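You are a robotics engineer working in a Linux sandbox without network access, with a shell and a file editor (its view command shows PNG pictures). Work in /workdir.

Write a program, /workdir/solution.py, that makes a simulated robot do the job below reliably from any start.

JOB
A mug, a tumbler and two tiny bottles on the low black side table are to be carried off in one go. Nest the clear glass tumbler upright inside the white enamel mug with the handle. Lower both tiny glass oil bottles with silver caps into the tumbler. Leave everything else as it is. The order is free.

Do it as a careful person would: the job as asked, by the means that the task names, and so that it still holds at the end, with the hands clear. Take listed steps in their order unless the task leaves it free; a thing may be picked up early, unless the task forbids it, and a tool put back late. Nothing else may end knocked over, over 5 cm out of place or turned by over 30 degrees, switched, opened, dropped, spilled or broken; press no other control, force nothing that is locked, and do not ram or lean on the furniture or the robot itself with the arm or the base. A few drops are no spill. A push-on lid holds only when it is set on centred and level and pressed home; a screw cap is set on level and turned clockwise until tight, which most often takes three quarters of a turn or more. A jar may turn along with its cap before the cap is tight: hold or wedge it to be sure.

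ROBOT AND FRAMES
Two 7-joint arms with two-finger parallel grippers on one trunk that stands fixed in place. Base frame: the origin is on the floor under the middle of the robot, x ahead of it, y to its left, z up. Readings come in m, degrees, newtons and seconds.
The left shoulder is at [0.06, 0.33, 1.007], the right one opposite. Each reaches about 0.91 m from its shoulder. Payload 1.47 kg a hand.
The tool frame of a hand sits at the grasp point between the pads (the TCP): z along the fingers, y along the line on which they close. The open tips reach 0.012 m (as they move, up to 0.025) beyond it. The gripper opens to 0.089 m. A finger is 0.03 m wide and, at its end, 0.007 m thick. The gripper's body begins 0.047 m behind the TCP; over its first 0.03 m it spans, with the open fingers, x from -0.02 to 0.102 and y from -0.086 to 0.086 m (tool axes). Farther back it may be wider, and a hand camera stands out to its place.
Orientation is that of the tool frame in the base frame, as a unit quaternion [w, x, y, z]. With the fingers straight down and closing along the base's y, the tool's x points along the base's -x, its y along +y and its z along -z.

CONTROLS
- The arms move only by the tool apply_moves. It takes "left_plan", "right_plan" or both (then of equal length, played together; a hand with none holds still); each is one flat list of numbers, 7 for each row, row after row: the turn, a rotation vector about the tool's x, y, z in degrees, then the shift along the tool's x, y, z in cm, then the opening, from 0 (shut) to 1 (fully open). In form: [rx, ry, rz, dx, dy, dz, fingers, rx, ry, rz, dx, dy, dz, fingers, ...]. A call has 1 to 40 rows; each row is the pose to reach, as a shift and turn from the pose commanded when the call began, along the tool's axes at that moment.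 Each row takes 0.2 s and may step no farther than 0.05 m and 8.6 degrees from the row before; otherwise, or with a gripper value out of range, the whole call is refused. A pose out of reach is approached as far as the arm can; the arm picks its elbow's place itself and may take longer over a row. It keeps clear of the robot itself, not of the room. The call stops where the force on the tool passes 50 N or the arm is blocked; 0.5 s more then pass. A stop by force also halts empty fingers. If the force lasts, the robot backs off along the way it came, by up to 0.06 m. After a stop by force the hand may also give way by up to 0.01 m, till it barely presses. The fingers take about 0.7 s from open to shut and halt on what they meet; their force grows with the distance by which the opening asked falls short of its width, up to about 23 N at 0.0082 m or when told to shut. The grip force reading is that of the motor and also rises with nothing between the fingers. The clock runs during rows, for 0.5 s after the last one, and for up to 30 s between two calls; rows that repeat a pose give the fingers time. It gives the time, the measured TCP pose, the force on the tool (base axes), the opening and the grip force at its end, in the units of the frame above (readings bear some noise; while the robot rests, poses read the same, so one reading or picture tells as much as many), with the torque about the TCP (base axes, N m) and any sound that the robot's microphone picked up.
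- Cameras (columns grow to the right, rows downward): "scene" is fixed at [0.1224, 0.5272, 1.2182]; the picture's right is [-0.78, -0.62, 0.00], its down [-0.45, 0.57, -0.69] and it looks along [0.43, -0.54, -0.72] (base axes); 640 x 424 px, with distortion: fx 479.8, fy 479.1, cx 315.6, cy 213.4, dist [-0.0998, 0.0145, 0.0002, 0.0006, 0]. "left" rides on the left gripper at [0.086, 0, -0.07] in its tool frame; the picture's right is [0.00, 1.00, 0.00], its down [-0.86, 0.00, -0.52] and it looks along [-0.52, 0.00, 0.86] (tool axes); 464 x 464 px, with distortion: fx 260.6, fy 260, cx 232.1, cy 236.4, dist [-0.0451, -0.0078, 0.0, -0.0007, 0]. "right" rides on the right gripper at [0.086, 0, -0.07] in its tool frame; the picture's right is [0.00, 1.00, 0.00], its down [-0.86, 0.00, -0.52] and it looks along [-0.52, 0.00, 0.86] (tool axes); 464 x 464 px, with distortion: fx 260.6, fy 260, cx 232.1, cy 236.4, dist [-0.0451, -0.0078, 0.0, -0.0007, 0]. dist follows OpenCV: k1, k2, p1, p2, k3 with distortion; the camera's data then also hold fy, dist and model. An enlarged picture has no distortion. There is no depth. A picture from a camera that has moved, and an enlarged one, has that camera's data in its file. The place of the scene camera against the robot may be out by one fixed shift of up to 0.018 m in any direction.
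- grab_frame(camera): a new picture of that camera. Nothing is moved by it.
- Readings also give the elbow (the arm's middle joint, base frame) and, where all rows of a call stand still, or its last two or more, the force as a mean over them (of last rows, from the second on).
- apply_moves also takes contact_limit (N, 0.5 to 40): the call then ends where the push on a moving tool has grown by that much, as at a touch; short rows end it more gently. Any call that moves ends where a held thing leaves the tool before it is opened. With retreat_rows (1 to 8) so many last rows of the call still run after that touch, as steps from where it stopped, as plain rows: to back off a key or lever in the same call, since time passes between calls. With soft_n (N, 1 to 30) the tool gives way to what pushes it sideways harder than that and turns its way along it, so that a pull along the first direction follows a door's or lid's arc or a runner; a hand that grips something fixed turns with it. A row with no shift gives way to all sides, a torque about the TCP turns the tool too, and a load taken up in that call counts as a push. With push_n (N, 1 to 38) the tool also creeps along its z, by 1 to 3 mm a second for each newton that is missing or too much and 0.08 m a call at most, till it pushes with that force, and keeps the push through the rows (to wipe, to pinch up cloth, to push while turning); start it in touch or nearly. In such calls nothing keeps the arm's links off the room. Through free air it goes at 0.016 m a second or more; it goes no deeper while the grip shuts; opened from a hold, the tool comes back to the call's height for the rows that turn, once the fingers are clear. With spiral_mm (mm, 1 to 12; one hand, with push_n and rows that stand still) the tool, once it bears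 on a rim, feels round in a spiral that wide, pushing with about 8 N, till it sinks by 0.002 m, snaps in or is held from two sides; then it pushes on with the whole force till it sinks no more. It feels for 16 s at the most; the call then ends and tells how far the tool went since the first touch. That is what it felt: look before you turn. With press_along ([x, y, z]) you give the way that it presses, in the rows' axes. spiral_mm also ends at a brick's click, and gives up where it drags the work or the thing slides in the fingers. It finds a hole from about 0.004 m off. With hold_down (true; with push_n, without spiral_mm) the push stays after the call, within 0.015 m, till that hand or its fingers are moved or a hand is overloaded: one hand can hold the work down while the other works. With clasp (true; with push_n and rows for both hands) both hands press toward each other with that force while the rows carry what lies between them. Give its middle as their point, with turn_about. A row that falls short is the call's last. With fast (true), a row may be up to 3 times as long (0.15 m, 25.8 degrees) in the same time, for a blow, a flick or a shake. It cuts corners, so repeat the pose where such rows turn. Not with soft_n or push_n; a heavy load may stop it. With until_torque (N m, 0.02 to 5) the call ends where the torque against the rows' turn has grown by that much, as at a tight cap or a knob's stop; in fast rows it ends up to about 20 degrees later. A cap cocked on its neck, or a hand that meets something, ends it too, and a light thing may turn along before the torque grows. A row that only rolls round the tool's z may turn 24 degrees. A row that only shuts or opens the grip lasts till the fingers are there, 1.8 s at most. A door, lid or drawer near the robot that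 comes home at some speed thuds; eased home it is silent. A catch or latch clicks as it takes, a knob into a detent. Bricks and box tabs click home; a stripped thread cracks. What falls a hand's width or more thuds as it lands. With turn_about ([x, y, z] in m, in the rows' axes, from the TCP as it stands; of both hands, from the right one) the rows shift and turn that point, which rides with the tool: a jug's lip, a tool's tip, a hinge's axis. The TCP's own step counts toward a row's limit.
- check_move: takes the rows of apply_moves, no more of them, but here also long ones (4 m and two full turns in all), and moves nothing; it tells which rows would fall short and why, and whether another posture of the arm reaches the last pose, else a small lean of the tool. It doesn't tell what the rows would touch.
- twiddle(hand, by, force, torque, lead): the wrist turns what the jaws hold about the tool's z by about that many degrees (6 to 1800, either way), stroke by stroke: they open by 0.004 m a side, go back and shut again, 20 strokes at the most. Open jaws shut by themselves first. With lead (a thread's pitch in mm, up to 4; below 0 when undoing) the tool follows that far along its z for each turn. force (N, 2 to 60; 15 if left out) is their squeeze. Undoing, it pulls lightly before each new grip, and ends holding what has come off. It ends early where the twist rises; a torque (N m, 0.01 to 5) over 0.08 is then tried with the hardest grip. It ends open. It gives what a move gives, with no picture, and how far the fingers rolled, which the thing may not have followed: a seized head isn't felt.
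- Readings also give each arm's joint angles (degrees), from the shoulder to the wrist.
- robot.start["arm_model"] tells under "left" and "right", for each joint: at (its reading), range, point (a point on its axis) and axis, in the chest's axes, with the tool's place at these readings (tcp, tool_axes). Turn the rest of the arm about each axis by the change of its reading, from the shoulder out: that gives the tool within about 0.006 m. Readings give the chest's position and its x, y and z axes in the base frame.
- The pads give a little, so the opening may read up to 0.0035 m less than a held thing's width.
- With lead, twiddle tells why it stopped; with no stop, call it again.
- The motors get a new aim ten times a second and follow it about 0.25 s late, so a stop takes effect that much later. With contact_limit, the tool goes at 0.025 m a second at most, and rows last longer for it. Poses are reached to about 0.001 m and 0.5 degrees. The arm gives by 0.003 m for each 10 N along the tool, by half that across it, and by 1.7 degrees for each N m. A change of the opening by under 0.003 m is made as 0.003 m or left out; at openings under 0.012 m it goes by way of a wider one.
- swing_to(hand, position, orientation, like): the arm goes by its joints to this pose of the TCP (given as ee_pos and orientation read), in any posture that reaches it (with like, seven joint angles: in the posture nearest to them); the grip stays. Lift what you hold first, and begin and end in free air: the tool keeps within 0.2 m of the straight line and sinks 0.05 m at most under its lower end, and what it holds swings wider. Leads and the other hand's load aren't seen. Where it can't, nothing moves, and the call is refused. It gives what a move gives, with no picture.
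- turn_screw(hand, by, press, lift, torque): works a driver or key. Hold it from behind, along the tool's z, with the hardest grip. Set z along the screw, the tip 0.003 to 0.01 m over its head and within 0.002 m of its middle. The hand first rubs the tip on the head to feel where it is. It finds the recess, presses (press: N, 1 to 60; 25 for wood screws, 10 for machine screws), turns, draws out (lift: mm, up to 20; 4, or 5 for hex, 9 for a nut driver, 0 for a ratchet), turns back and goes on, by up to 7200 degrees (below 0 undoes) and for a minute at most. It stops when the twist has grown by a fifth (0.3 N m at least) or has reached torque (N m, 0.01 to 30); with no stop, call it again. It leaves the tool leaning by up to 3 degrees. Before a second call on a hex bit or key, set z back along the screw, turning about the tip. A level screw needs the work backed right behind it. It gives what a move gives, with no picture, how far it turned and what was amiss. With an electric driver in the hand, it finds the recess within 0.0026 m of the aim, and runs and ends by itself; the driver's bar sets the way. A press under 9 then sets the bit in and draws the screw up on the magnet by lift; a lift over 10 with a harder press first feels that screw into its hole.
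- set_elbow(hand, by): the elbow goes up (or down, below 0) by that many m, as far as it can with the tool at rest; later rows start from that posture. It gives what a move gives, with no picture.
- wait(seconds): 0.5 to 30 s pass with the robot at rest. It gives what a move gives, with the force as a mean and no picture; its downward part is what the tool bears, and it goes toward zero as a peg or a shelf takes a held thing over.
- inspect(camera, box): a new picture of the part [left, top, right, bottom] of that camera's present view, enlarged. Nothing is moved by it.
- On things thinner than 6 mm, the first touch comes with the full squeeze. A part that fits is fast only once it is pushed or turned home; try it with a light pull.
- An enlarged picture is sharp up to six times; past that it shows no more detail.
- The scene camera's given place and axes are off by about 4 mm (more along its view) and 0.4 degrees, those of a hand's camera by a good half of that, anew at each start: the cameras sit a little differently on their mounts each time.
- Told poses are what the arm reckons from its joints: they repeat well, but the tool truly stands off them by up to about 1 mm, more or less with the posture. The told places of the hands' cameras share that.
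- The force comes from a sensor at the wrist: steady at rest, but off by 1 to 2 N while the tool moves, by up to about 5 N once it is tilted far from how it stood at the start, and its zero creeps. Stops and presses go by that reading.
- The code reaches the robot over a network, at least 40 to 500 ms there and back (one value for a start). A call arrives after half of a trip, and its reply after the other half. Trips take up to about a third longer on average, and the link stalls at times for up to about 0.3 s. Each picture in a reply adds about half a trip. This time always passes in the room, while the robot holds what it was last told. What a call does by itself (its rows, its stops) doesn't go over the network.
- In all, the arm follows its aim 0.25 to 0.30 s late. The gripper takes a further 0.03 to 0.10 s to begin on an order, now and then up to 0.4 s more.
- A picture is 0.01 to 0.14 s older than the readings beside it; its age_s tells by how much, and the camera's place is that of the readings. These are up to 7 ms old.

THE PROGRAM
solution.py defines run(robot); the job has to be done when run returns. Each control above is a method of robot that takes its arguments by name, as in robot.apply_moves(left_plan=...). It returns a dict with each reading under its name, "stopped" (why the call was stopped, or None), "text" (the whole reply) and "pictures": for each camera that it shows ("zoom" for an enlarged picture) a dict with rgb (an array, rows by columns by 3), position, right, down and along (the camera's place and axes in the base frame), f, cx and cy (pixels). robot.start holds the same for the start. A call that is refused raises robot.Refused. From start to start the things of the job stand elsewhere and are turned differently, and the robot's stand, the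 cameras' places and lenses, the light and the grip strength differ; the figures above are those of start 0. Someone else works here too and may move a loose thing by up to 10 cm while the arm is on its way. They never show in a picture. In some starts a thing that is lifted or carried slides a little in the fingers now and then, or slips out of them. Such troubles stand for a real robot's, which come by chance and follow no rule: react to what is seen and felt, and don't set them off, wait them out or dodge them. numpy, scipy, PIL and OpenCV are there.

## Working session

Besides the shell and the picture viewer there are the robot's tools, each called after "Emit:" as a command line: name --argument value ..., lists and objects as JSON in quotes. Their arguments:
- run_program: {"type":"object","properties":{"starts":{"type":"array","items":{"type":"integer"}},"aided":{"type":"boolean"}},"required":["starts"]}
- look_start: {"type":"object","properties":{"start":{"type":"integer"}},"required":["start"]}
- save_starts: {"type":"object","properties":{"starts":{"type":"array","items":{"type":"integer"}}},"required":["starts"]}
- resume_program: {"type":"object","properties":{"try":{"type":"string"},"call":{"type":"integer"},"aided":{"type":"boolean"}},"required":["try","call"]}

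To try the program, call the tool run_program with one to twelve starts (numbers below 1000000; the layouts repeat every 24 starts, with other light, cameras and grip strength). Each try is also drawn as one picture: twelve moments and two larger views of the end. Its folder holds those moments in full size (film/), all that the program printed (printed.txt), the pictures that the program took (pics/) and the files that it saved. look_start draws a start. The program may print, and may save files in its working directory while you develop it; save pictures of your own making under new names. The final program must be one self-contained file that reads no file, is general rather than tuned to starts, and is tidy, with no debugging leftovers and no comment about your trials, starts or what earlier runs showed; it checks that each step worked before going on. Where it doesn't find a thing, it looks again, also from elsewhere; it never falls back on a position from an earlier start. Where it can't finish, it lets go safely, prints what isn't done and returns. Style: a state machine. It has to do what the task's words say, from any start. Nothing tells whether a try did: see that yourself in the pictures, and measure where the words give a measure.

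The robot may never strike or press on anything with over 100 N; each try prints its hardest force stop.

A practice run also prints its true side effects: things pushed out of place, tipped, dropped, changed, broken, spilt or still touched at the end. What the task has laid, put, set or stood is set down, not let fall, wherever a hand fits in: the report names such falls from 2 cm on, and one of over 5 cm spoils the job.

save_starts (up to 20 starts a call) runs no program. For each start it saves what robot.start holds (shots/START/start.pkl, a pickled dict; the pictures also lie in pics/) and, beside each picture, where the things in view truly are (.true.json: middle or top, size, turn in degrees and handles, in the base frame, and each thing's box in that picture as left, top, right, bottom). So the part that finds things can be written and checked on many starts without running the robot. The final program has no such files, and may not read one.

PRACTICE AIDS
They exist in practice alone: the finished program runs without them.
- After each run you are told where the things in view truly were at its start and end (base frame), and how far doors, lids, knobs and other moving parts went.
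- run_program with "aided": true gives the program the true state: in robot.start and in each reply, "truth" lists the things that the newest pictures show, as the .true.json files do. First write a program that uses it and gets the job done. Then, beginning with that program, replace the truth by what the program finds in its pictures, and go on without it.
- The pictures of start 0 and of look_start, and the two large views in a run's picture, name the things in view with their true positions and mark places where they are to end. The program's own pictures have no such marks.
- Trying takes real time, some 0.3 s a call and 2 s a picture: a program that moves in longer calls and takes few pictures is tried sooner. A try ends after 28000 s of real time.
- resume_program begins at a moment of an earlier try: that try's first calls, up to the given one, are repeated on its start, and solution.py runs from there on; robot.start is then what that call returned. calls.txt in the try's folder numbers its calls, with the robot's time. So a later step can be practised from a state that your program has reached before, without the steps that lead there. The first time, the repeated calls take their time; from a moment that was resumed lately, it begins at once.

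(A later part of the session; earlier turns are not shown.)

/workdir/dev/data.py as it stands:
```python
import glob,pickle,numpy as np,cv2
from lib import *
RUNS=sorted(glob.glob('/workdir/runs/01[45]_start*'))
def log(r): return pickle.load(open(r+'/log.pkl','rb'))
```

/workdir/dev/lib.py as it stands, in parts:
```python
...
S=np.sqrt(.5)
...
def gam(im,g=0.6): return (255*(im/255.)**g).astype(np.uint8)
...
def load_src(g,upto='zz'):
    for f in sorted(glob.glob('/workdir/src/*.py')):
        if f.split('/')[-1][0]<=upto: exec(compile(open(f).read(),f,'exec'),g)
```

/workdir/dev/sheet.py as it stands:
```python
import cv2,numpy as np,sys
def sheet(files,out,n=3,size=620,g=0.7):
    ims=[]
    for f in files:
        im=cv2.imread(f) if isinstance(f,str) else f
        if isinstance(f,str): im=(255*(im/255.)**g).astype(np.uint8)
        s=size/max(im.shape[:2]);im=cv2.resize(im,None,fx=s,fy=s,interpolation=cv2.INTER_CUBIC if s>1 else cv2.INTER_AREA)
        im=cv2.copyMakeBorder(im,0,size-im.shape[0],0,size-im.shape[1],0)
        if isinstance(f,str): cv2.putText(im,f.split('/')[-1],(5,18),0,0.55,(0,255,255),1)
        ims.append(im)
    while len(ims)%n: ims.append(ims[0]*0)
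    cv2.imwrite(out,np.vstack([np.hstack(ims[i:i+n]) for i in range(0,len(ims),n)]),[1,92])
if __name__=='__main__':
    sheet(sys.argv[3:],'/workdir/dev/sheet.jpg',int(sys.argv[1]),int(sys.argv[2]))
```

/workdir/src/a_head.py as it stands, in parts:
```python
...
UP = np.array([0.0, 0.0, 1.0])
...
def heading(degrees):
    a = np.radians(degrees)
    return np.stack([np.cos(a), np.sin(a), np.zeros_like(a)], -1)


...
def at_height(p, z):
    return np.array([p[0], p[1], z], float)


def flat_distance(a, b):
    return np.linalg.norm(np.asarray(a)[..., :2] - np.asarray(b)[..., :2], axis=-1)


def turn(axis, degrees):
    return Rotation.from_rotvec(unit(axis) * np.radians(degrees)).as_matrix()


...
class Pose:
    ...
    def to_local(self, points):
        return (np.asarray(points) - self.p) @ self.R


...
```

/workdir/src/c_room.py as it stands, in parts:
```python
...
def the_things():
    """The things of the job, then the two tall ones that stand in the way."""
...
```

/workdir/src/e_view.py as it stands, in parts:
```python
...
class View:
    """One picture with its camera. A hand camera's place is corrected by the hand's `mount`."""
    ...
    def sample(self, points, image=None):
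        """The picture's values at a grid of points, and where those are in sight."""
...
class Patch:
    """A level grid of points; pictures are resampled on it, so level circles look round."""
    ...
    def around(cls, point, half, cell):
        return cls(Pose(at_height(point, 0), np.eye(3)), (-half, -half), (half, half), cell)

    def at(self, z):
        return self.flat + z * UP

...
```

View /workdir/dev/sheet.jpg

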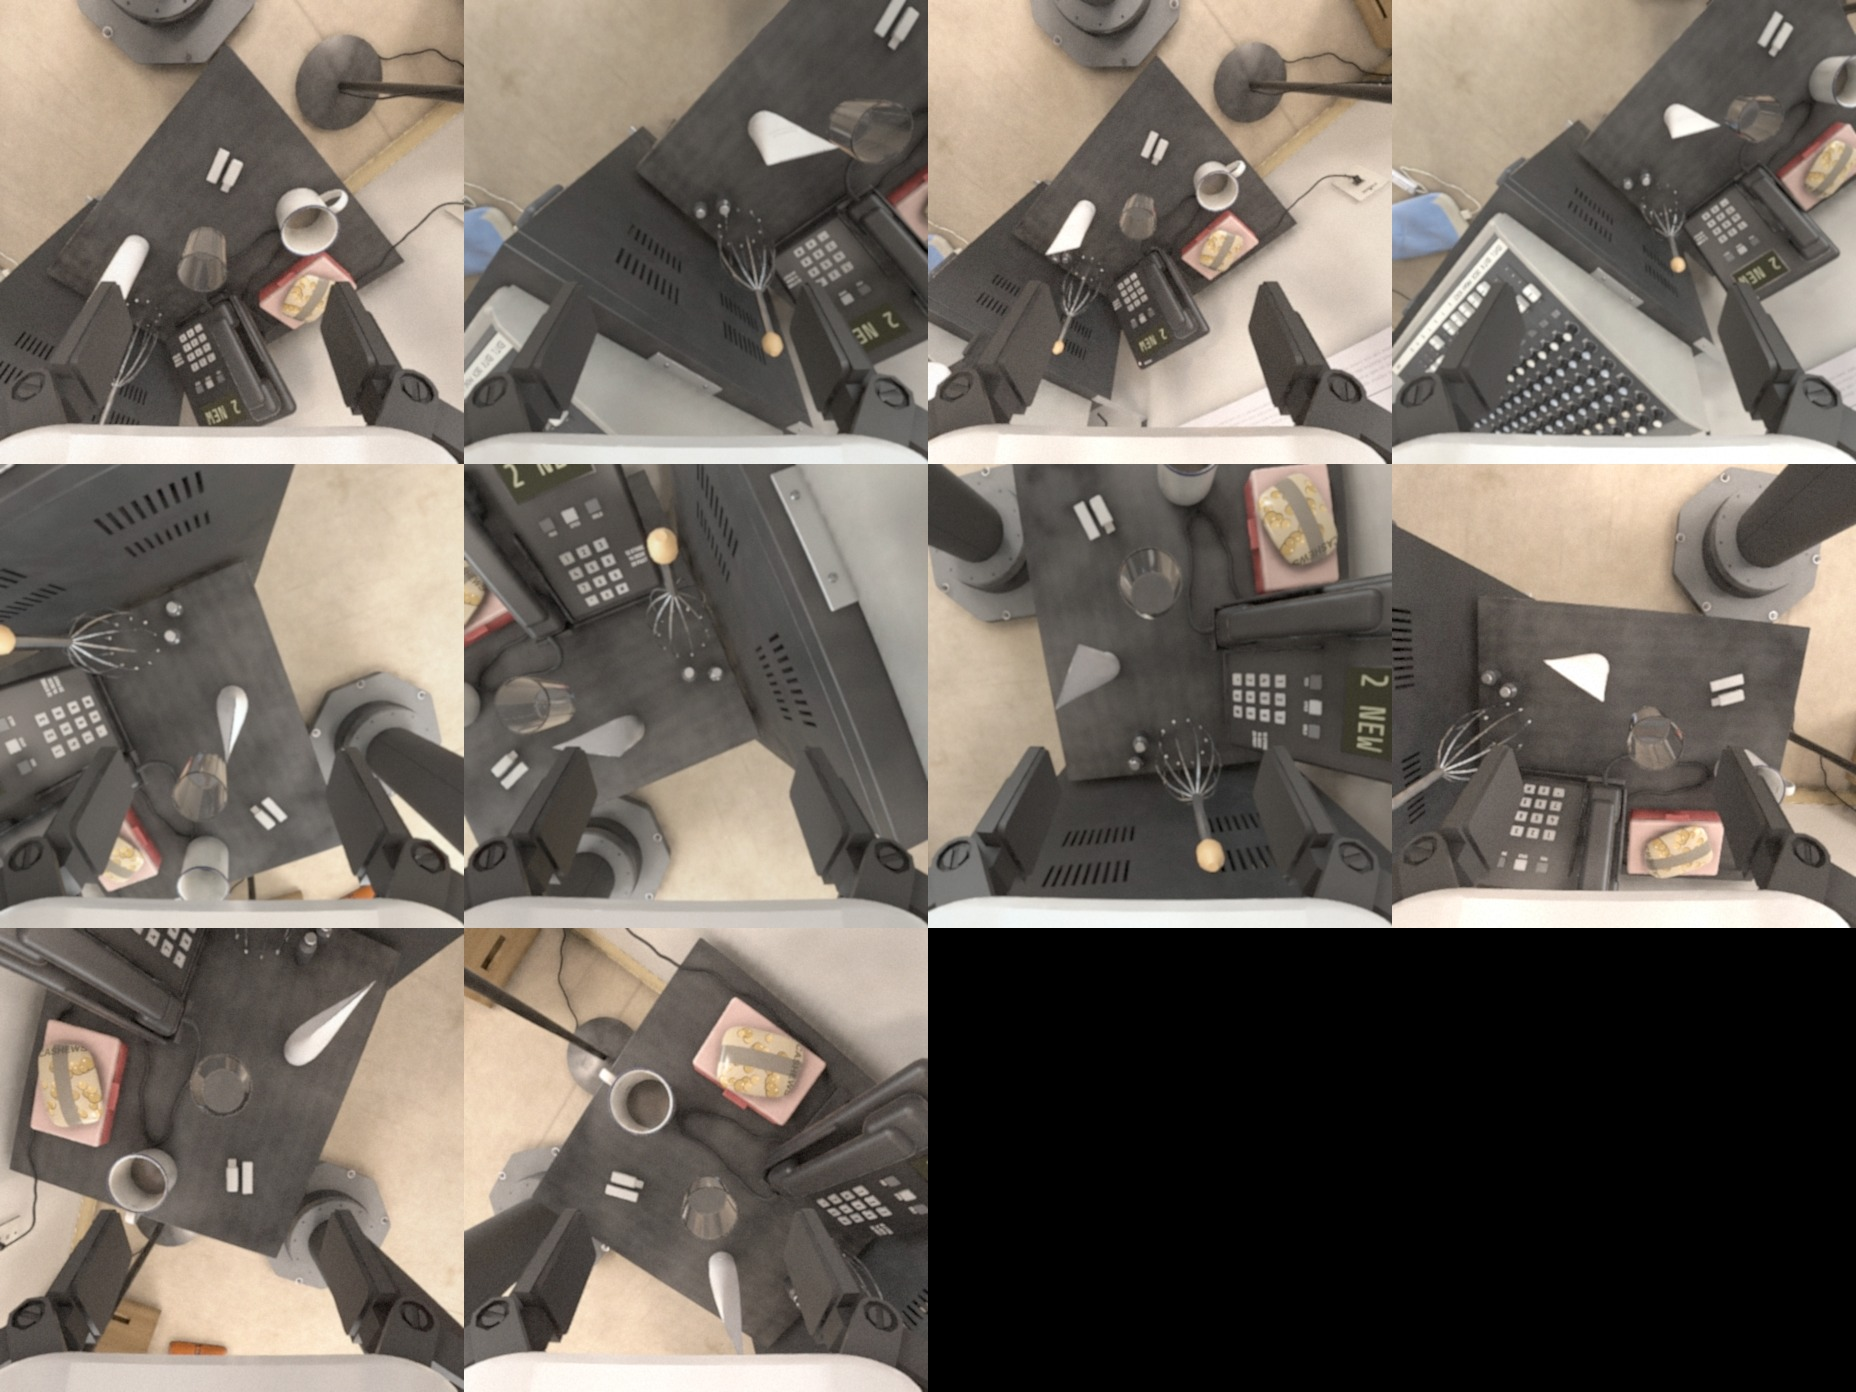

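```bash
cd /workdir/dev; python3 - <<'EOF'
from data import *
from sheet import sheet
L=log(RUNS[4])
ims=[]
for e in L[10:]:
    im=gam(e['rgb'][...,::-1],0.7).copy();cv2.putText(im,f"{e['kind']} {e['thing']} {e['hand']} {e['rgb'].shape[0]} f{e['focal'][0]:.0f}",(5,20),0,0.6,(0,255,255),2);ims.append(im)
sheet(ims,'sheet.jpg',6,330)
EOF
```

```text
(no output)
```

View /workdir/dev/sheet.jpg

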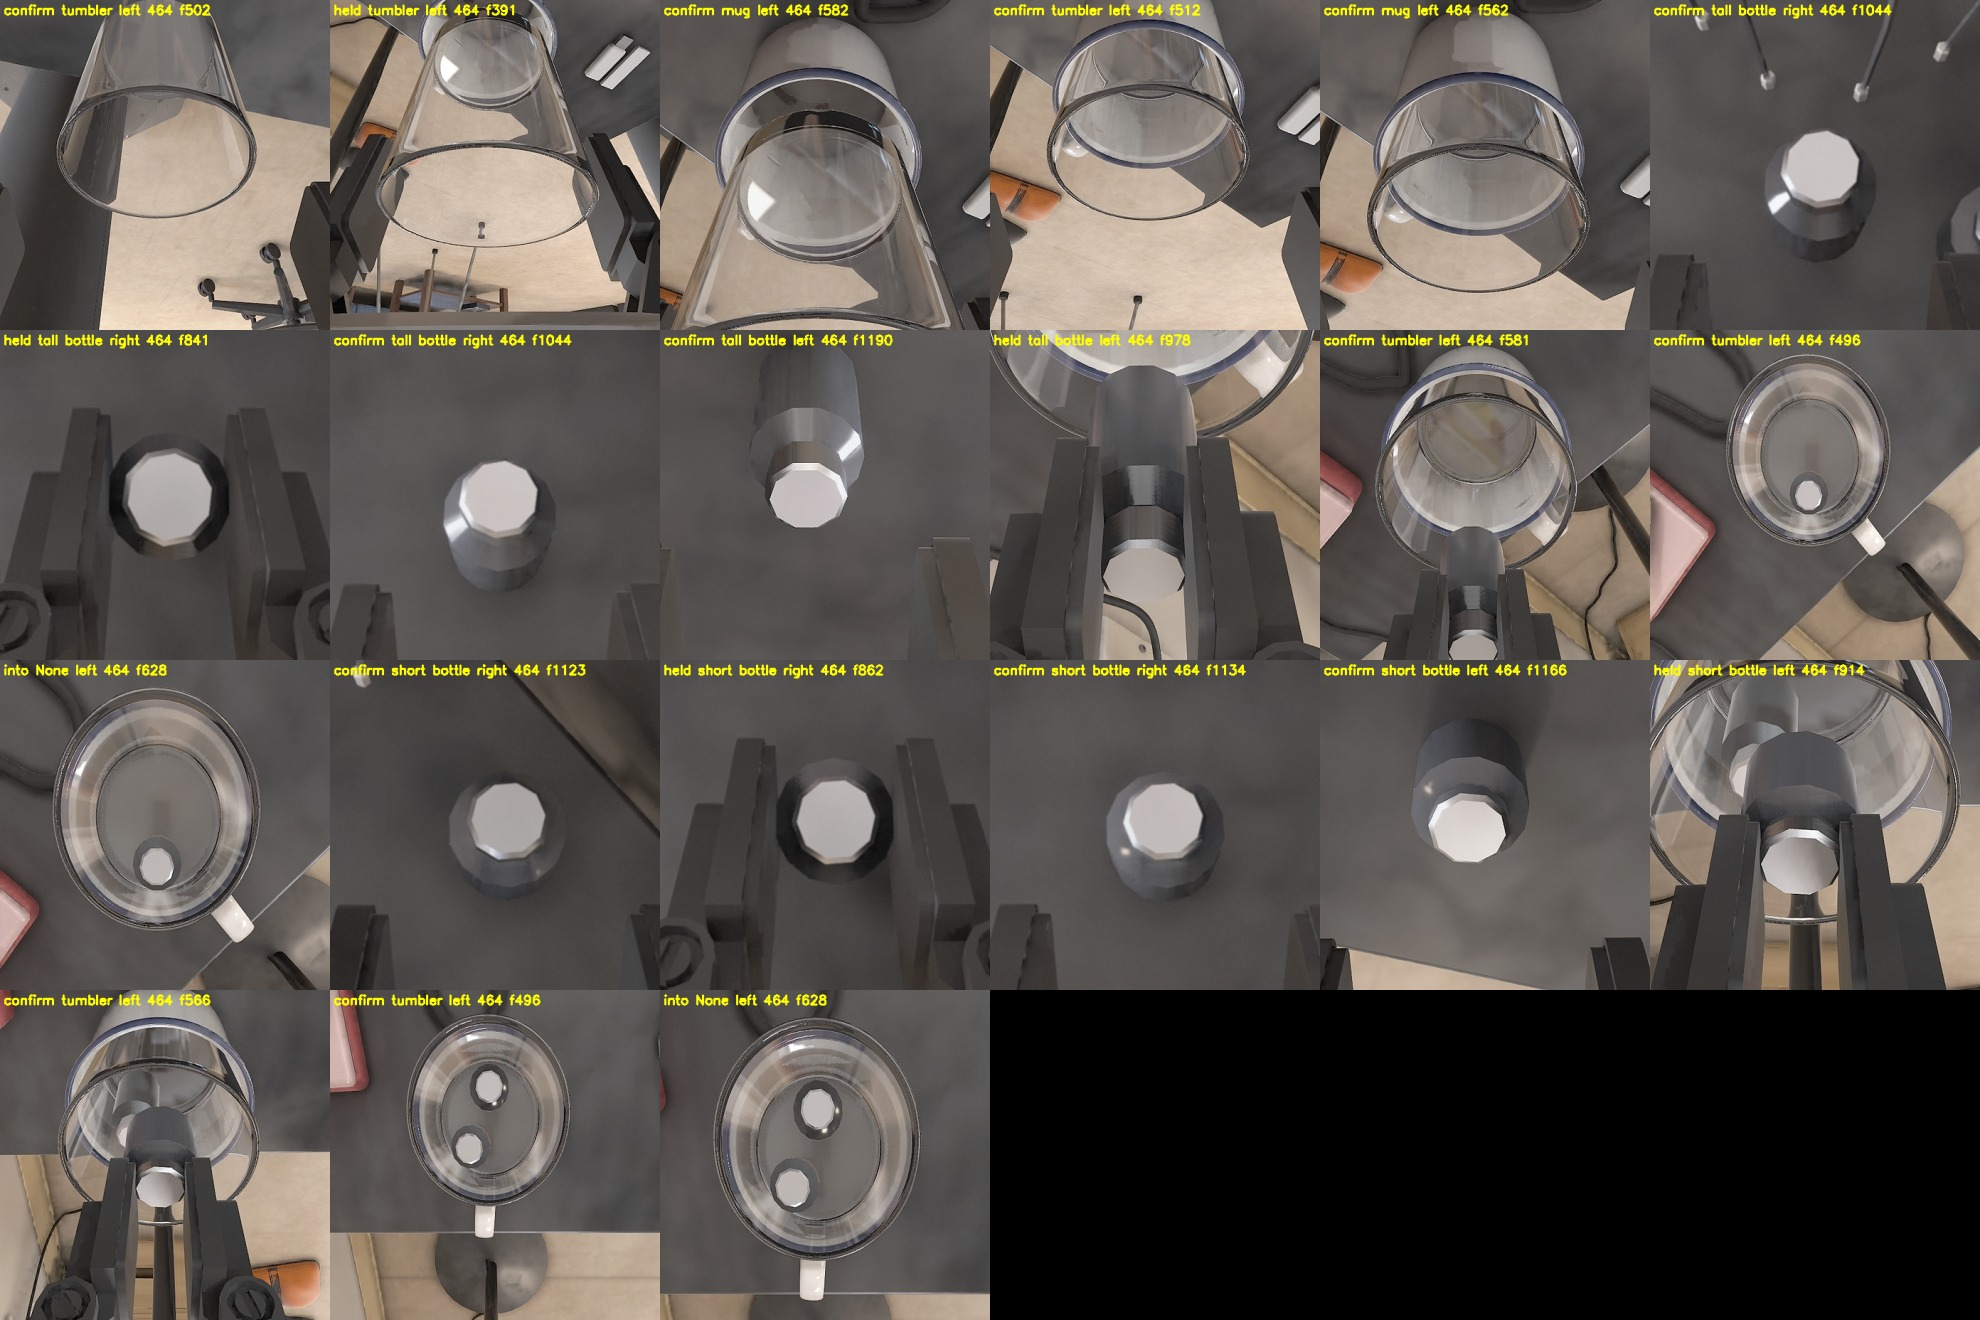

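```bash
cd /workdir/dev; cat >> data.py <<'EOF'
load_src(globals(),'g')
class H:
    def __init__(s,name): s.name=name;s.mount=np.zeros(6)
def mkview(e,hands):
    v=View.__new__(View)
    v.rgb=e['rgb'].astype(np.float32);v.told=Pose(*e['told']);v.tool=Pose(*e['tool']);v.focal=e['focal'];v.centre=e['centre'];v.dist=e['dist']
    v.hand=hands[e['hand']];v.light=np.log(v.rgb.mean(2)+12.0);v.visible=e['visible'].astype(np.float32);v.e=e
    return v
def views_of(r):
    hands={n:H(n) for n in('left','right')}
    return [mkview(e,hands) for e in log(r)],hands
def true_table(e):
    R=turn(UP,-45);return Pose(at_height(e['known']['mug'][0],0)-R@[0.085,0.258,0],R)
MARK={t.name:t.mark for t in the_things()}
EOF
python3 - <<'EOF'
from data import *
from sheet import sheet
ims=[]
for r in (RUNS[4],RUNS[6],RUNS[8]):
  V,hands=views_of(r)
  for v in V:
    e=v.e
    if e['kind'] in('confirm','held') and e['thing'] in('tumbler','mug'):
        rad,h=MARK[e['thing']];c=e['known'][e['thing']][0]+h*UP
        P=Patch.around(c,0.055,0.00035)
        im,seen=v.sample(P.at(c[2]),v.rgb);im=gam(np.clip(im,0,255)[...,::-1],0.7).copy();im[~seen]//=2
        cv2.putText(im,f"{e['kind']} {e['thing']}",(5,20),0,0.6,(0,255,255),2)
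        for a in range(0,360,30):
            for rr in ((0.040,0.0373) if e['thing']=='tumbler' else (0.042,0.045)):
                p=(0.055+rr*heading(a)[:2])/0.00035;cv2.circle(im,tuple(p.round().astype(int).tolist()),1,(0,0,255),-1)
        ims.append(im)
print(len(ims))
sheet(ims[:24],'sheet.jpg',6,320)
EOF
```

```text
27
```

View /workdir/dev/sheet.jpg

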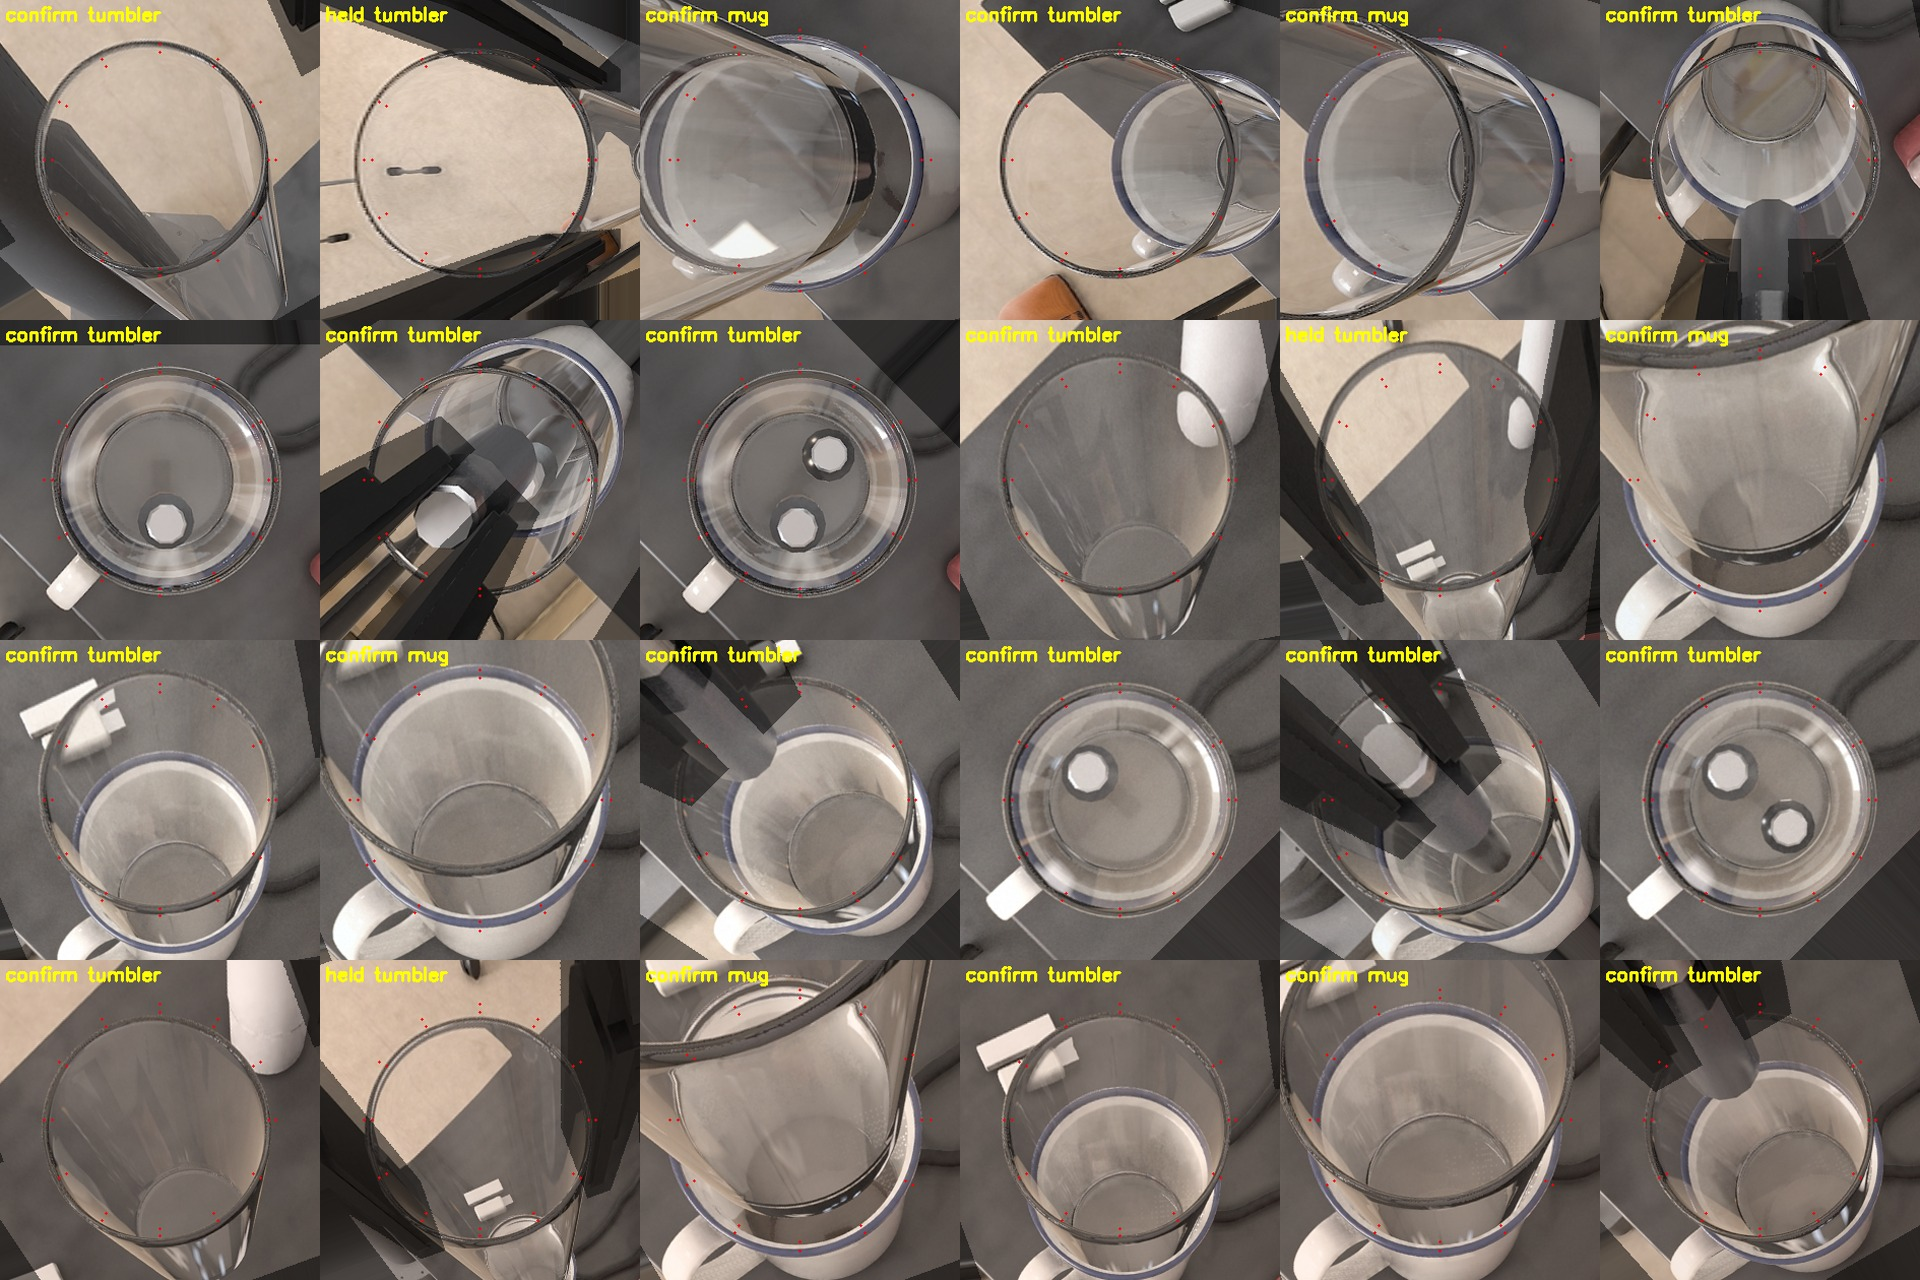

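```bash
cd /workdir/dev; cat > ring.py <<'EOF'
from data import *
def blue(v):
    l=np.log(v.rgb+12.0);return l[...,2]-(l[...,0]+l[...,1])/2
def ring(view,image,patch,z,radii,resp,knee,blur,n=40):
    m=int(max(radii)/patch.cell)+2
    h,w=patch.flat.shape[:2]
    wide=Patch(patch.frame,patch.low-m*patch.cell,patch.low+(np.array([w,h])-1+m)*patch.cell,patch.cell)
    im,seen=view.sample(wide.at(z),image);seen=seen.astype(np.float32)
    if blur: im=cv2.GaussianBlur(im,(0,0),blur/patch.cell)
    mid=(np.array(im.shape[::-1])-1)/2
    tot=np.zeros((h,w),np.float32);cnt=tot.copy()
    for d in heading(np.arange(n)*360/n)[:,:2]/patch.cell:
        r=resp(*[cv2.getRectSubPix(im,(w,h),tuple(mid+d*k)) for k in radii])
        s=cv2.getRectSubPix(seen,(w,h),tuple(mid+d*radii[-1]))
        tot+=s*r/(abs(r)+knee);cnt+=s
    return tot/n,cnt/n
EOF
cat > w1.py <<'EOF'
from ring import *
import time
valley=lambda a,b,c:np.minimum(a,c)-b
mean=lambda a,b,c:(a+c)/2-b
K={
 'mug':[('min',lambda v:-blue(v),(0.040,0.0435,0.047),valley,0.05),('mean',lambda v:-blue(v),(0.040,0.0435,0.047),mean,0.05)],
 'tumbler':[('min',lambda v:v.light,(0.0357,0.0387,0.0417),valley,0.05),('mean',lambda v:v.light,(0.0357,0.0387,0.0417),mean,0.05),('mean.02',lambda v:v.light,(0.0357,0.0387,0.0417),mean,0.02)],
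}
for r in RUNS:
    V,hands=views_of(r);S=[v for v in V if v.e['kind']=='survey'][:6];T=true_table(S[0].e)
    P=Patch(T,(0.0,0.0),(0.55,0.40),0.00125);out=[]
    for name in K:
        c=S[0].e['known'][name][0];z=0.45+MARK[name][1]
        for lab,img,radii,resp,knee in K[name]:
            t=time.time()
            maps=[ring(v,img(v),P,z,radii,resp,knee,0)[0] for v in S]
            tot=sum(ndimage.maximum_filter(m,7) for m in maps)
            near=flat_distance(P.flat,c)
            per=[m[near<0.008].max() for m in maps]
            out.append(f"{name[:3]} {lab} {tot[near<0.006].max():.2f}/{tot[near>0.02].max():.2f}")
    print(r[-10:],' | '.join(out),np.round(per,2),round(time.time()-t,1))
EOF
python3 w1.py
```

```text
014_start0 mug min 1.06/0.03 | mug mean 1.27/0.89 | tum min -0.81/-0.02 | tum mean 2.08/1.40 | tum mean.02 2.59/1.68 [0.28 0.38 0.47 0.44 0.48 0.55] 0.2
14_start21 mug min 1.33/0.10 | mug mean 1.47/0.93 | tum min 1.49/-0.07 | tum mean 3.37/1.33 | tum mean.02 3.80/1.58 [0.64 0.06 0.73 0.67 0.77 0.93] 0.1
014_start3 mug min 1.22/0.10 | mug mean 1.41/0.89 | tum min 1.22/-0.07 | tum mean 2.10/1.50 | tum mean.02 2.37/1.89 [0.25 0.   0.44 0.85 0.59 0.41] 0.1
014_start9 mug min 1.55/0.03 | mug mean 1.86/0.86 | tum min -0.24/-0.02 | tum mean 2.51/1.42 | tum mean.02 2.88/1.70 [0.64 0.6  0.53 0.54 0.56 0.01] 0.2
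15_start10 mug min 1.57/0.02 | mug mean 1.69/0.88 | tum min 1.28/-0.04 | tum mean 2.75/1.25 | tum mean.02 3.21/1.53 [0.79 0.62 0.68 0.52 0.34 0.26] 0.1
15_start11 mug min 1.40/0.04 | mug mean 1.56/0.88 | tum min 1.77/-0.04 | tum mean 3.46/1.30 | tum mean.02 3.93/1.65 [0.92 0.66 0.92 0.43 0.62 0.86] 0.1
15_start14 mug min 1.16/0.05 | mug mean 1.39/0.96 | tum min -0.50/-0.04 | tum mean 2.48/1.46 | tum mean.02 2.97/1.71 [0.6  0.48 0.6  0.58 0.46 0.61] 0.1
15_start19 mug min 1.50/0.03 | mug mean 1.59/0.86 | tum min 1.18/-0.02 | tum mean 3.11/1.33 | tum mean.02 3.56/1.66 [0.84 0.45 0.36 0.69 0.53 0.68] 0.1
015_start2 mug min 1.37/0.02 | mug mean 1.55/0.89 | tum min 0.76/-0.05 | tum mean 3.35/1.40 | tum mean.02 3.95/1.71 [0.79 0.87 0.53 0.63 0.48 0.81] 0.2
15_start23 mug min 0.92/0.08 | mug mean 1.31/1.00 | tum min 0.76/-0.03 | tum mean 3.41/1.41 | tum mean.02 4.00/1.74 [0.88 0.51 0.58 0.68 0.55 0.81] 0.2
015_start4 mug min 1.34/0.04 | mug mean 1.52/1.20 | tum min 2.10/-0.06 | tum mean 3.48/1.46 | tum mean.02 3.83/1.78 [0.63 0.03 0.82 0.74 0.84 0.78] 0.2
015_start6 mug min 1.77/0.01 | mug mean 1.98/0.90 | tum min 2.41/-0.08 | tum mean 3.86/1.70 | tum mean.02 4.37/2.11 [0.89 0.93 0.81 0.25 0.59 0.89] 0.2
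```

```bash
cd /workdir/dev; cat > w2.py <<'EOF'
from ring import *
import time
def mk(k): return lambda a,b,c:(a+c)/2-b-k*abs(a-c)/2
def pos(f,fl): return lambda *x:np.maximum(f(*x),fl)
R3=lambda w:(0.0387-w,0.0387,0.0387+w)
K={
 'tumbler':[('k0',R3(.003),mk(0),0.03),('k.3',R3(.003),mk(.3),0.03),('k.6',R3(.003),mk(.6),0.03),('k.6p',R3(.003),pos(mk(.6),-0.01),0.03),('k1p',R3(.003),pos(mk(1),-0.01),0.03),('k.6p w2.4',R3(.0024),pos(mk(.6),-0.01),0.03),('k.6p w4',R3(.004),pos(mk(.6),-0.01),0.03),('k.6p kn.08',R3(.003),pos(mk(.6),-0.02),0.08)],
}
print([k[0] for k in K['tumbler']])
for r in RUNS:
    V,hands=views_of(r);S=[v for v in V if v.e['kind']=='survey'][:6];T=true_table(S[0].e)
    P=Patch(T,(0.0,0.0),(0.55,0.40),0.00125);out=[]
    for name in K:
        c=S[0].e['known'][name][0];z=0.45+MARK[name][1]
        for lab,radii,resp,knee in K[name]:
            maps=[ring(v,v.light,P,z,radii,resp,knee,0)[0] for v in S]
            tot=sum(ndimage.maximum_filter(m,7) for m in maps)
            near=flat_distance(P.flat,c)
            out.append(f"{tot[near<0.006].max():.2f}/{tot[near>0.02].max():.2f}")
    print(r[-10:],' | '.join(out))
EOF
python3 w2.py
```

```text
['k0', 'k.3', 'k.6', 'k.6p', 'k1p', 'k.6p w2.4', 'k.6p w4', 'k.6p kn.08']
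014_start0 2.39/1.57 | 1.42/0.81 | 0.32/0.25 | 1.36/0.99 | 0.58/0.49 | 0.99/0.73 | 1.66/1.25 | 0.88/0.67
14_start21 3.64/1.48 | 3.26/0.93 | 2.56/0.39 | 2.96/1.12 | 2.33/0.67 | 2.70/0.99 | 3.11/1.36 | 2.37/0.81
014_start3 2.27/1.72 | 2.01/1.02 | 1.72/0.52 | 2.16/1.28 | 1.89/0.77 | 2.09/1.05 | 2.22/1.55 | 1.78/0.91
014_start9 2.74/1.59 | 2.01/0.97 | 1.12/0.37 | 1.91/1.06 | 0.96/0.51 | 1.72/0.80 | 2.05/1.32 | 1.41/0.71
15_start10 3.03/1.42 | 2.56/0.96 | 2.14/0.35 | 2.71/1.01 | 2.19/0.66 | 2.45/0.79 | 2.77/1.24 | 2.12/0.74
15_start11 3.76/1.51 | 3.26/0.91 | 2.75/0.42 | 3.22/1.18 | 2.60/0.65 | 2.95/0.94 | 3.38/1.44 | 2.58/0.84
15_start14 2.77/1.61 | 2.04/1.03 | 0.90/0.54 | 1.80/1.15 | 0.81/0.65 | 1.51/0.95 | 2.18/1.43 | 1.28/0.83
15_start19 3.39/1.51 | 3.05/0.97 | 2.40/0.43 | 2.93/1.14 | 2.27/0.61 | 2.51/0.86 | 3.31/1.34 | 2.29/0.82
015_start2 3.71/1.57 | 3.06/0.98 | 2.21/0.44 | 2.84/1.10 | 1.89/0.61 | 2.63/0.87 | 3.07/1.35 | 2.19/0.81
15_start23 3.78/1.60 | 3.16/1.01 | 2.20/0.47 | 2.75/1.19 | 1.81/0.63 | 2.50/0.95 | 2.97/1.47 | 2.10/0.83
015_start4 3.70/1.65 | 3.38/1.02 | 2.93/0.65 | 3.19/1.18 | 2.77/0.70 | 3.03/0.99 | 3.19/1.52 | 2.72/0.85
015_start6 4.17/1.94 | 3.71/1.23 | 3.28/0.40 | 3.58/1.38 | 3.08/0.67 | 3.35/1.12 | 3.69/1.67 | 2.97/0.95
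```

```bash
cd /workdir/dev; python3 - <<'EOF'
from data import *
from sheet import sheet
ims=[]
for r in (RUNS[0],RUNS[2],RUNS[3],RUNS[6]):
  V,hands=views_of(r)
  for v in [v for v in V if v.e['kind']=='survey'][:6]:
        e=v.e
        rad,h=MARK['tumbler'];c=e['known']['tumbler'][0]+h*UP
        P=Patch.around(c,0.07,0.0005)
        im,seen=v.sample(P.at(c[2]),v.rgb);im=gam(np.clip(im*1.6,0,255)[...,::-1],0.7).copy();im[~seen]//=2
        for a in range(0,360,45):
                p=(0.07+rad*heading(a)[:2])/0.0005;cv2.circle(im,tuple(p.round().astype(int).tolist()),1,(0,0,255),-1)
        ims.append(im)
sheet(ims[:24],'sheet.jpg',6,281)
EOF
```

```text
(no output)
```

View /workdir/dev/sheet.jpg

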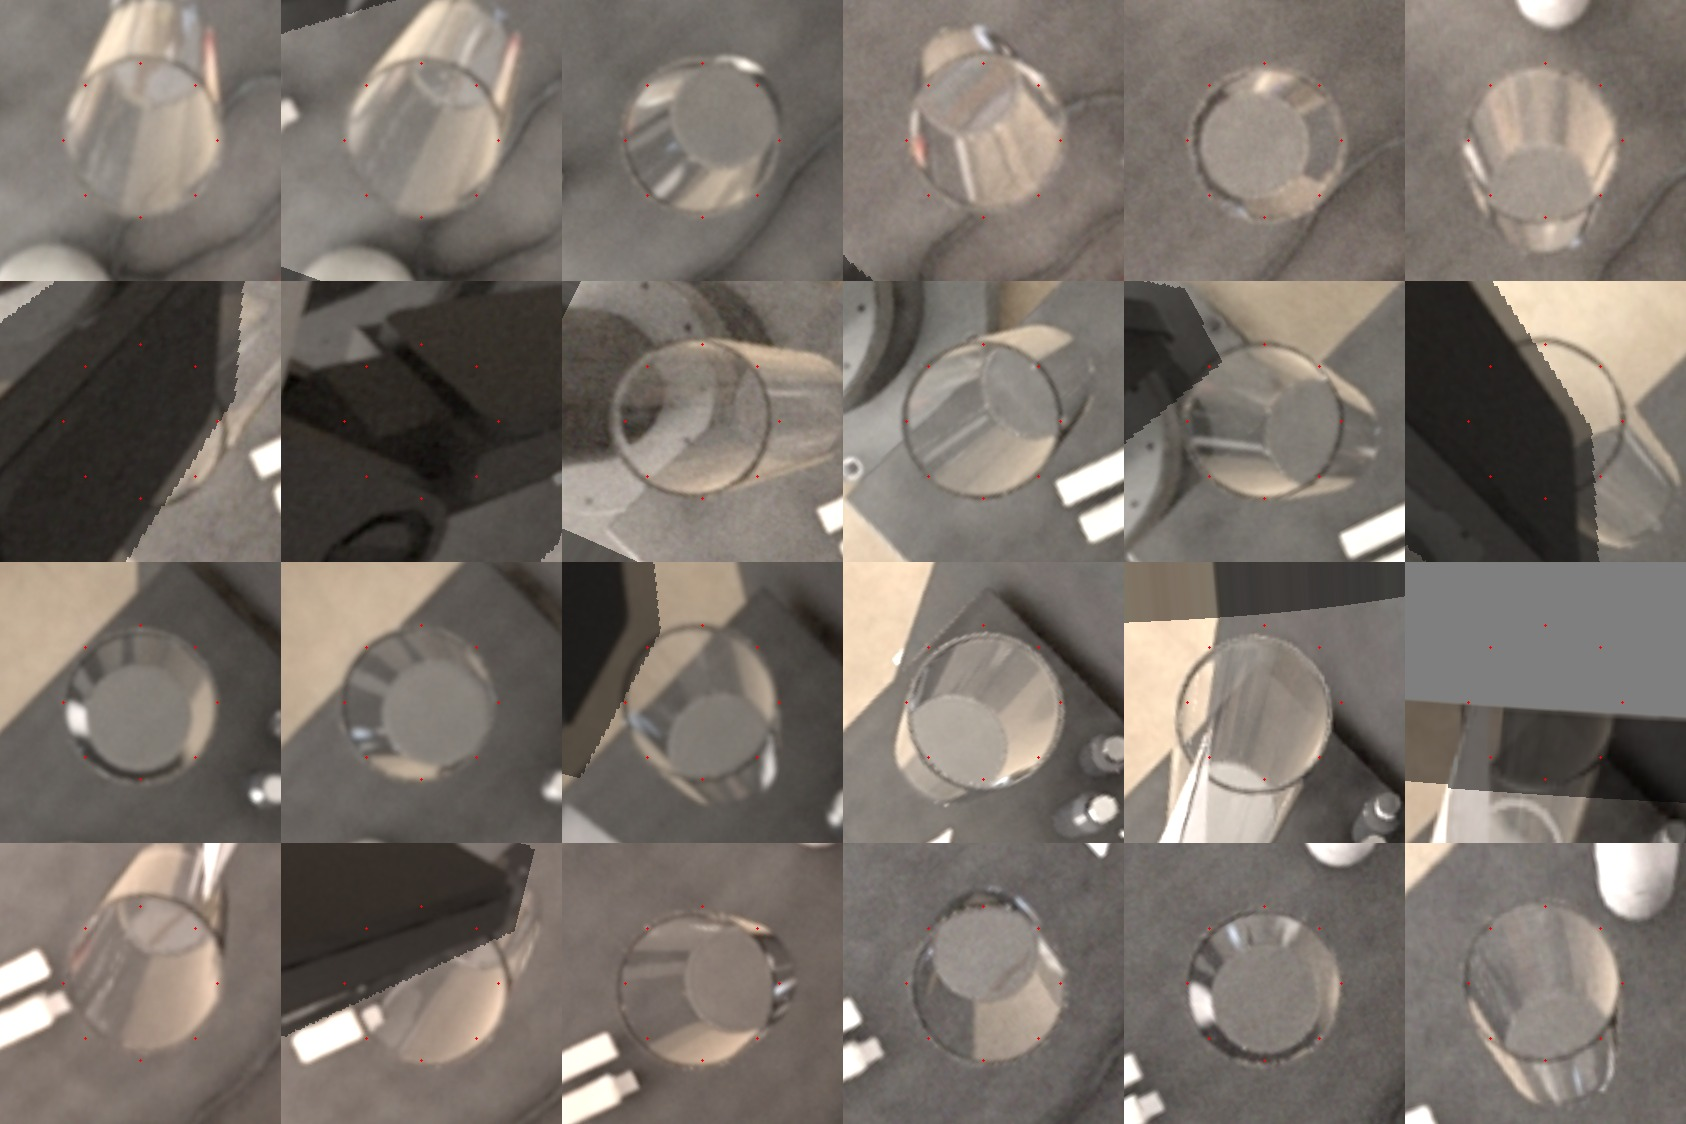

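```bash
cd /workdir/dev; cat > w3.py <<'EOF'
from ring import *
import time
K=[('a',(0.003,0.010),lambda a,b:a-b,0.3),('b',(0.0,0.0045,0.0095),lambda o,a,b:np.minimum(o,a)-b,0.3),('c',(0.0,0.0045,0.011),lambda o,a,b:np.minimum(o,a)-b,0.3),
('d',(0.0,0.0045,0.0095),lambda o,a,b:np.minimum(o,a)-b-0.15,0.2),('e',(0.0,0.0045,0.0095,0.018),lambda o,a,b,c:np.minimum(o,a)-np.maximum(b,c),0.3)]
print([k[0] for k in K])
for r in RUNS:
    V,hands=views_of(r);S=[v for v in V if v.e['kind']=='survey'][:6];T=true_table(S[0].e)
    P=Patch(T,(0.0,0.0),(0.55,0.40),0.00125);out=[]
    kn=S[0].e['known']
    for lab,radii,resp,knee in K:
        o=[]
        for name in('tall bottle','short bottle'):
            c=kn[name][0];z=0.45+MARK[name][1]
            maps=[ring(v,v.light,P,z,radii,resp,knee,0,16)[0] for v in S]
            tot=sum(np.maximum(ndimage.maximum_filter(m,7),0) for m in maps)
            near=flat_distance(P.flat,c);n2=np.minimum(flat_distance(P.flat,kn['tall bottle'][0]),flat_distance(P.flat,kn['short bottle'][0]))
            k=np.argmax(np.where(n2>0.02,tot,-9))
            o.append(f"{tot[near<0.006].max():.2f}/{tot[near>0.015].max():.2f}/{tot[n2>0.02].max():.2f}")
        out.append(' '.join(o))
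    print(r[-7:],' | '.join(out),T.to_local(P.flat.reshape(-1,3)[k]).round(2)[:2])
EOF
python3 w3.py
python3 - <<'EOF'
from data import *
from sheet import sheet
ims=[]
for r in (RUNS[0],RUNS[2],RUNS[3],RUNS[6],RUNS[9]):
  V,hands=views_of(r)
  for v in [v for v in V if v.e['kind']=='survey'][:6]:
        e=v.e
        c=(e['known']['tall bottle'][0]+e['known']['short bottle'][0])/2+0.04*UP
        P=Patch.around(c,0.06,0.0005)
        im,seen=v.sample(P.at(c[2]),v.rgb);im=gam(np.clip(im*1.3,0,255)[...,::-1],0.7).copy();im[~seen]//=2
        ims.append(im)
sheet(ims[:30],'sheet.jpg',6,241)
EOF
```

```text
['a', 'b', 'c', 'd', 'e']
_start0 3.84/3.60/3.60 3.16/3.55/3.25 | 3.57/3.16/3.16 2.78/3.13/2.72 | 3.82/3.59/3.59 3.15/3.52/3.04 | 3.51/3.05/3.05 2.51/3.01/2.27 | 3.41/2.84/2.84 2.74/3.03/2.47 [0.16 0.11]
start21 4.08/3.67/3.67 3.37/3.74/3.37 | 3.93/3.31/3.31 2.96/3.50/2.85 | 4.10/3.74/3.74 3.26/3.84/3.20 | 4.03/3.28/3.28 2.83/3.43/2.42 | 3.65/2.77/2.77 2.96/3.26/2.69 [0.16 0.11]
_start3 3.59/3.54/3.54 2.86/3.42/3.42 | 3.47/3.04/3.04 2.53/3.04/3.04 | 3.55/3.49/3.49 2.85/3.33/3.33 | 3.57/2.95/2.95 2.38/2.64/2.64 | 3.29/2.60/2.48 2.59/2.66/2.66 [0.11 0.13]
_start9 4.33/3.80/3.64 4.11/3.99/3.13 | 4.12/3.37/3.37 3.75/3.66/2.86 | 4.34/3.78/3.78 4.04/3.93/3.23 | 4.15/3.40/3.40 3.66/3.42/2.17 | 4.02/3.04/2.88 3.66/3.60/2.65 [0.13 0.1 ]
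start10 4.27/3.53/3.53 3.50/3.92/3.23 | 4.08/3.23/3.23 3.17/3.57/2.88 | 4.27/3.70/3.70 3.51/3.86/3.37 | 4.14/3.18/3.18 3.04/3.49/2.40 | 3.87/2.80/2.80 3.02/3.35/2.66 [0.13 0.1 ]
start11 4.09/3.53/3.53 3.15/3.69/3.18 | 3.87/3.23/3.23 2.68/3.20/2.84 | 4.07/3.74/3.74 3.05/3.51/3.31 | 3.77/3.20/3.20 2.49/2.97/2.28 | 3.64/2.76/2.76 2.69/2.93/2.66 [0.12 0.1 ]
start14 3.68/3.51/3.51 2.80/3.59/3.59 | 3.56/2.95/2.95 2.40/3.28/2.97 | 3.64/3.63/3.63 2.86/3.56/3.18 | 3.71/2.76/2.76 2.34/3.29/2.66 | 3.38/2.43/2.43 2.45/3.19/2.22 [0.15 0.14]
start19 3.98/3.49/3.49 3.55/3.65/3.30 | 3.76/3.16/3.16 3.11/3.28/2.93 | 3.99/3.71/3.71 3.44/3.59/3.38 | 3.71/3.10/3.10 3.00/3.02/2.52 | 3.56/2.76/2.76 3.10/3.09/2.75 [0.15 0.11]
_start2 4.14/3.78/3.78 3.23/3.59/3.57 | 4.03/3.50/3.50 2.90/3.16/2.70 | 4.13/3.95/3.95 3.19/3.45/3.16 | 4.18/3.48/3.48 2.76/3.00/2.24 | 3.74/2.92/2.92 2.89/3.13/2.48 [0.16 0.11]
start23 4.05/3.85/3.85 3.20/3.63/3.47 | 3.92/3.50/3.50 2.86/3.32/2.97 | 4.03/3.86/3.86 3.23/3.72/3.42 | 4.05/3.51/3.51 2.74/3.24/2.41 | 3.78/2.76/2.76 2.93/3.34/2.71 [0.12 0.1 ]
_start4 4.08/3.95/3.95 3.14/3.75/3.52 | 3.98/3.64/3.64 2.92/3.49/2.86 | 4.07/3.96/3.96 3.11/3.77/3.34 | 4.12/3.66/3.66 2.90/3.40/2.48 | 3.80/2.86/2.86 3.03/3.43/2.50 [0.16 0.11]
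_start6 4.21/3.56/3.56 4.09/3.80/3.26 | 3.93/3.30/3.30 3.69/3.39/2.76 | 4.22/3.62/3.62 4.01/3.68/3.18 | 3.79/3.31/3.31 3.54/2.97/2.23 | 3.75/2.88/2.88 3.50/3.37/2.48 [0.15 0.11]
```

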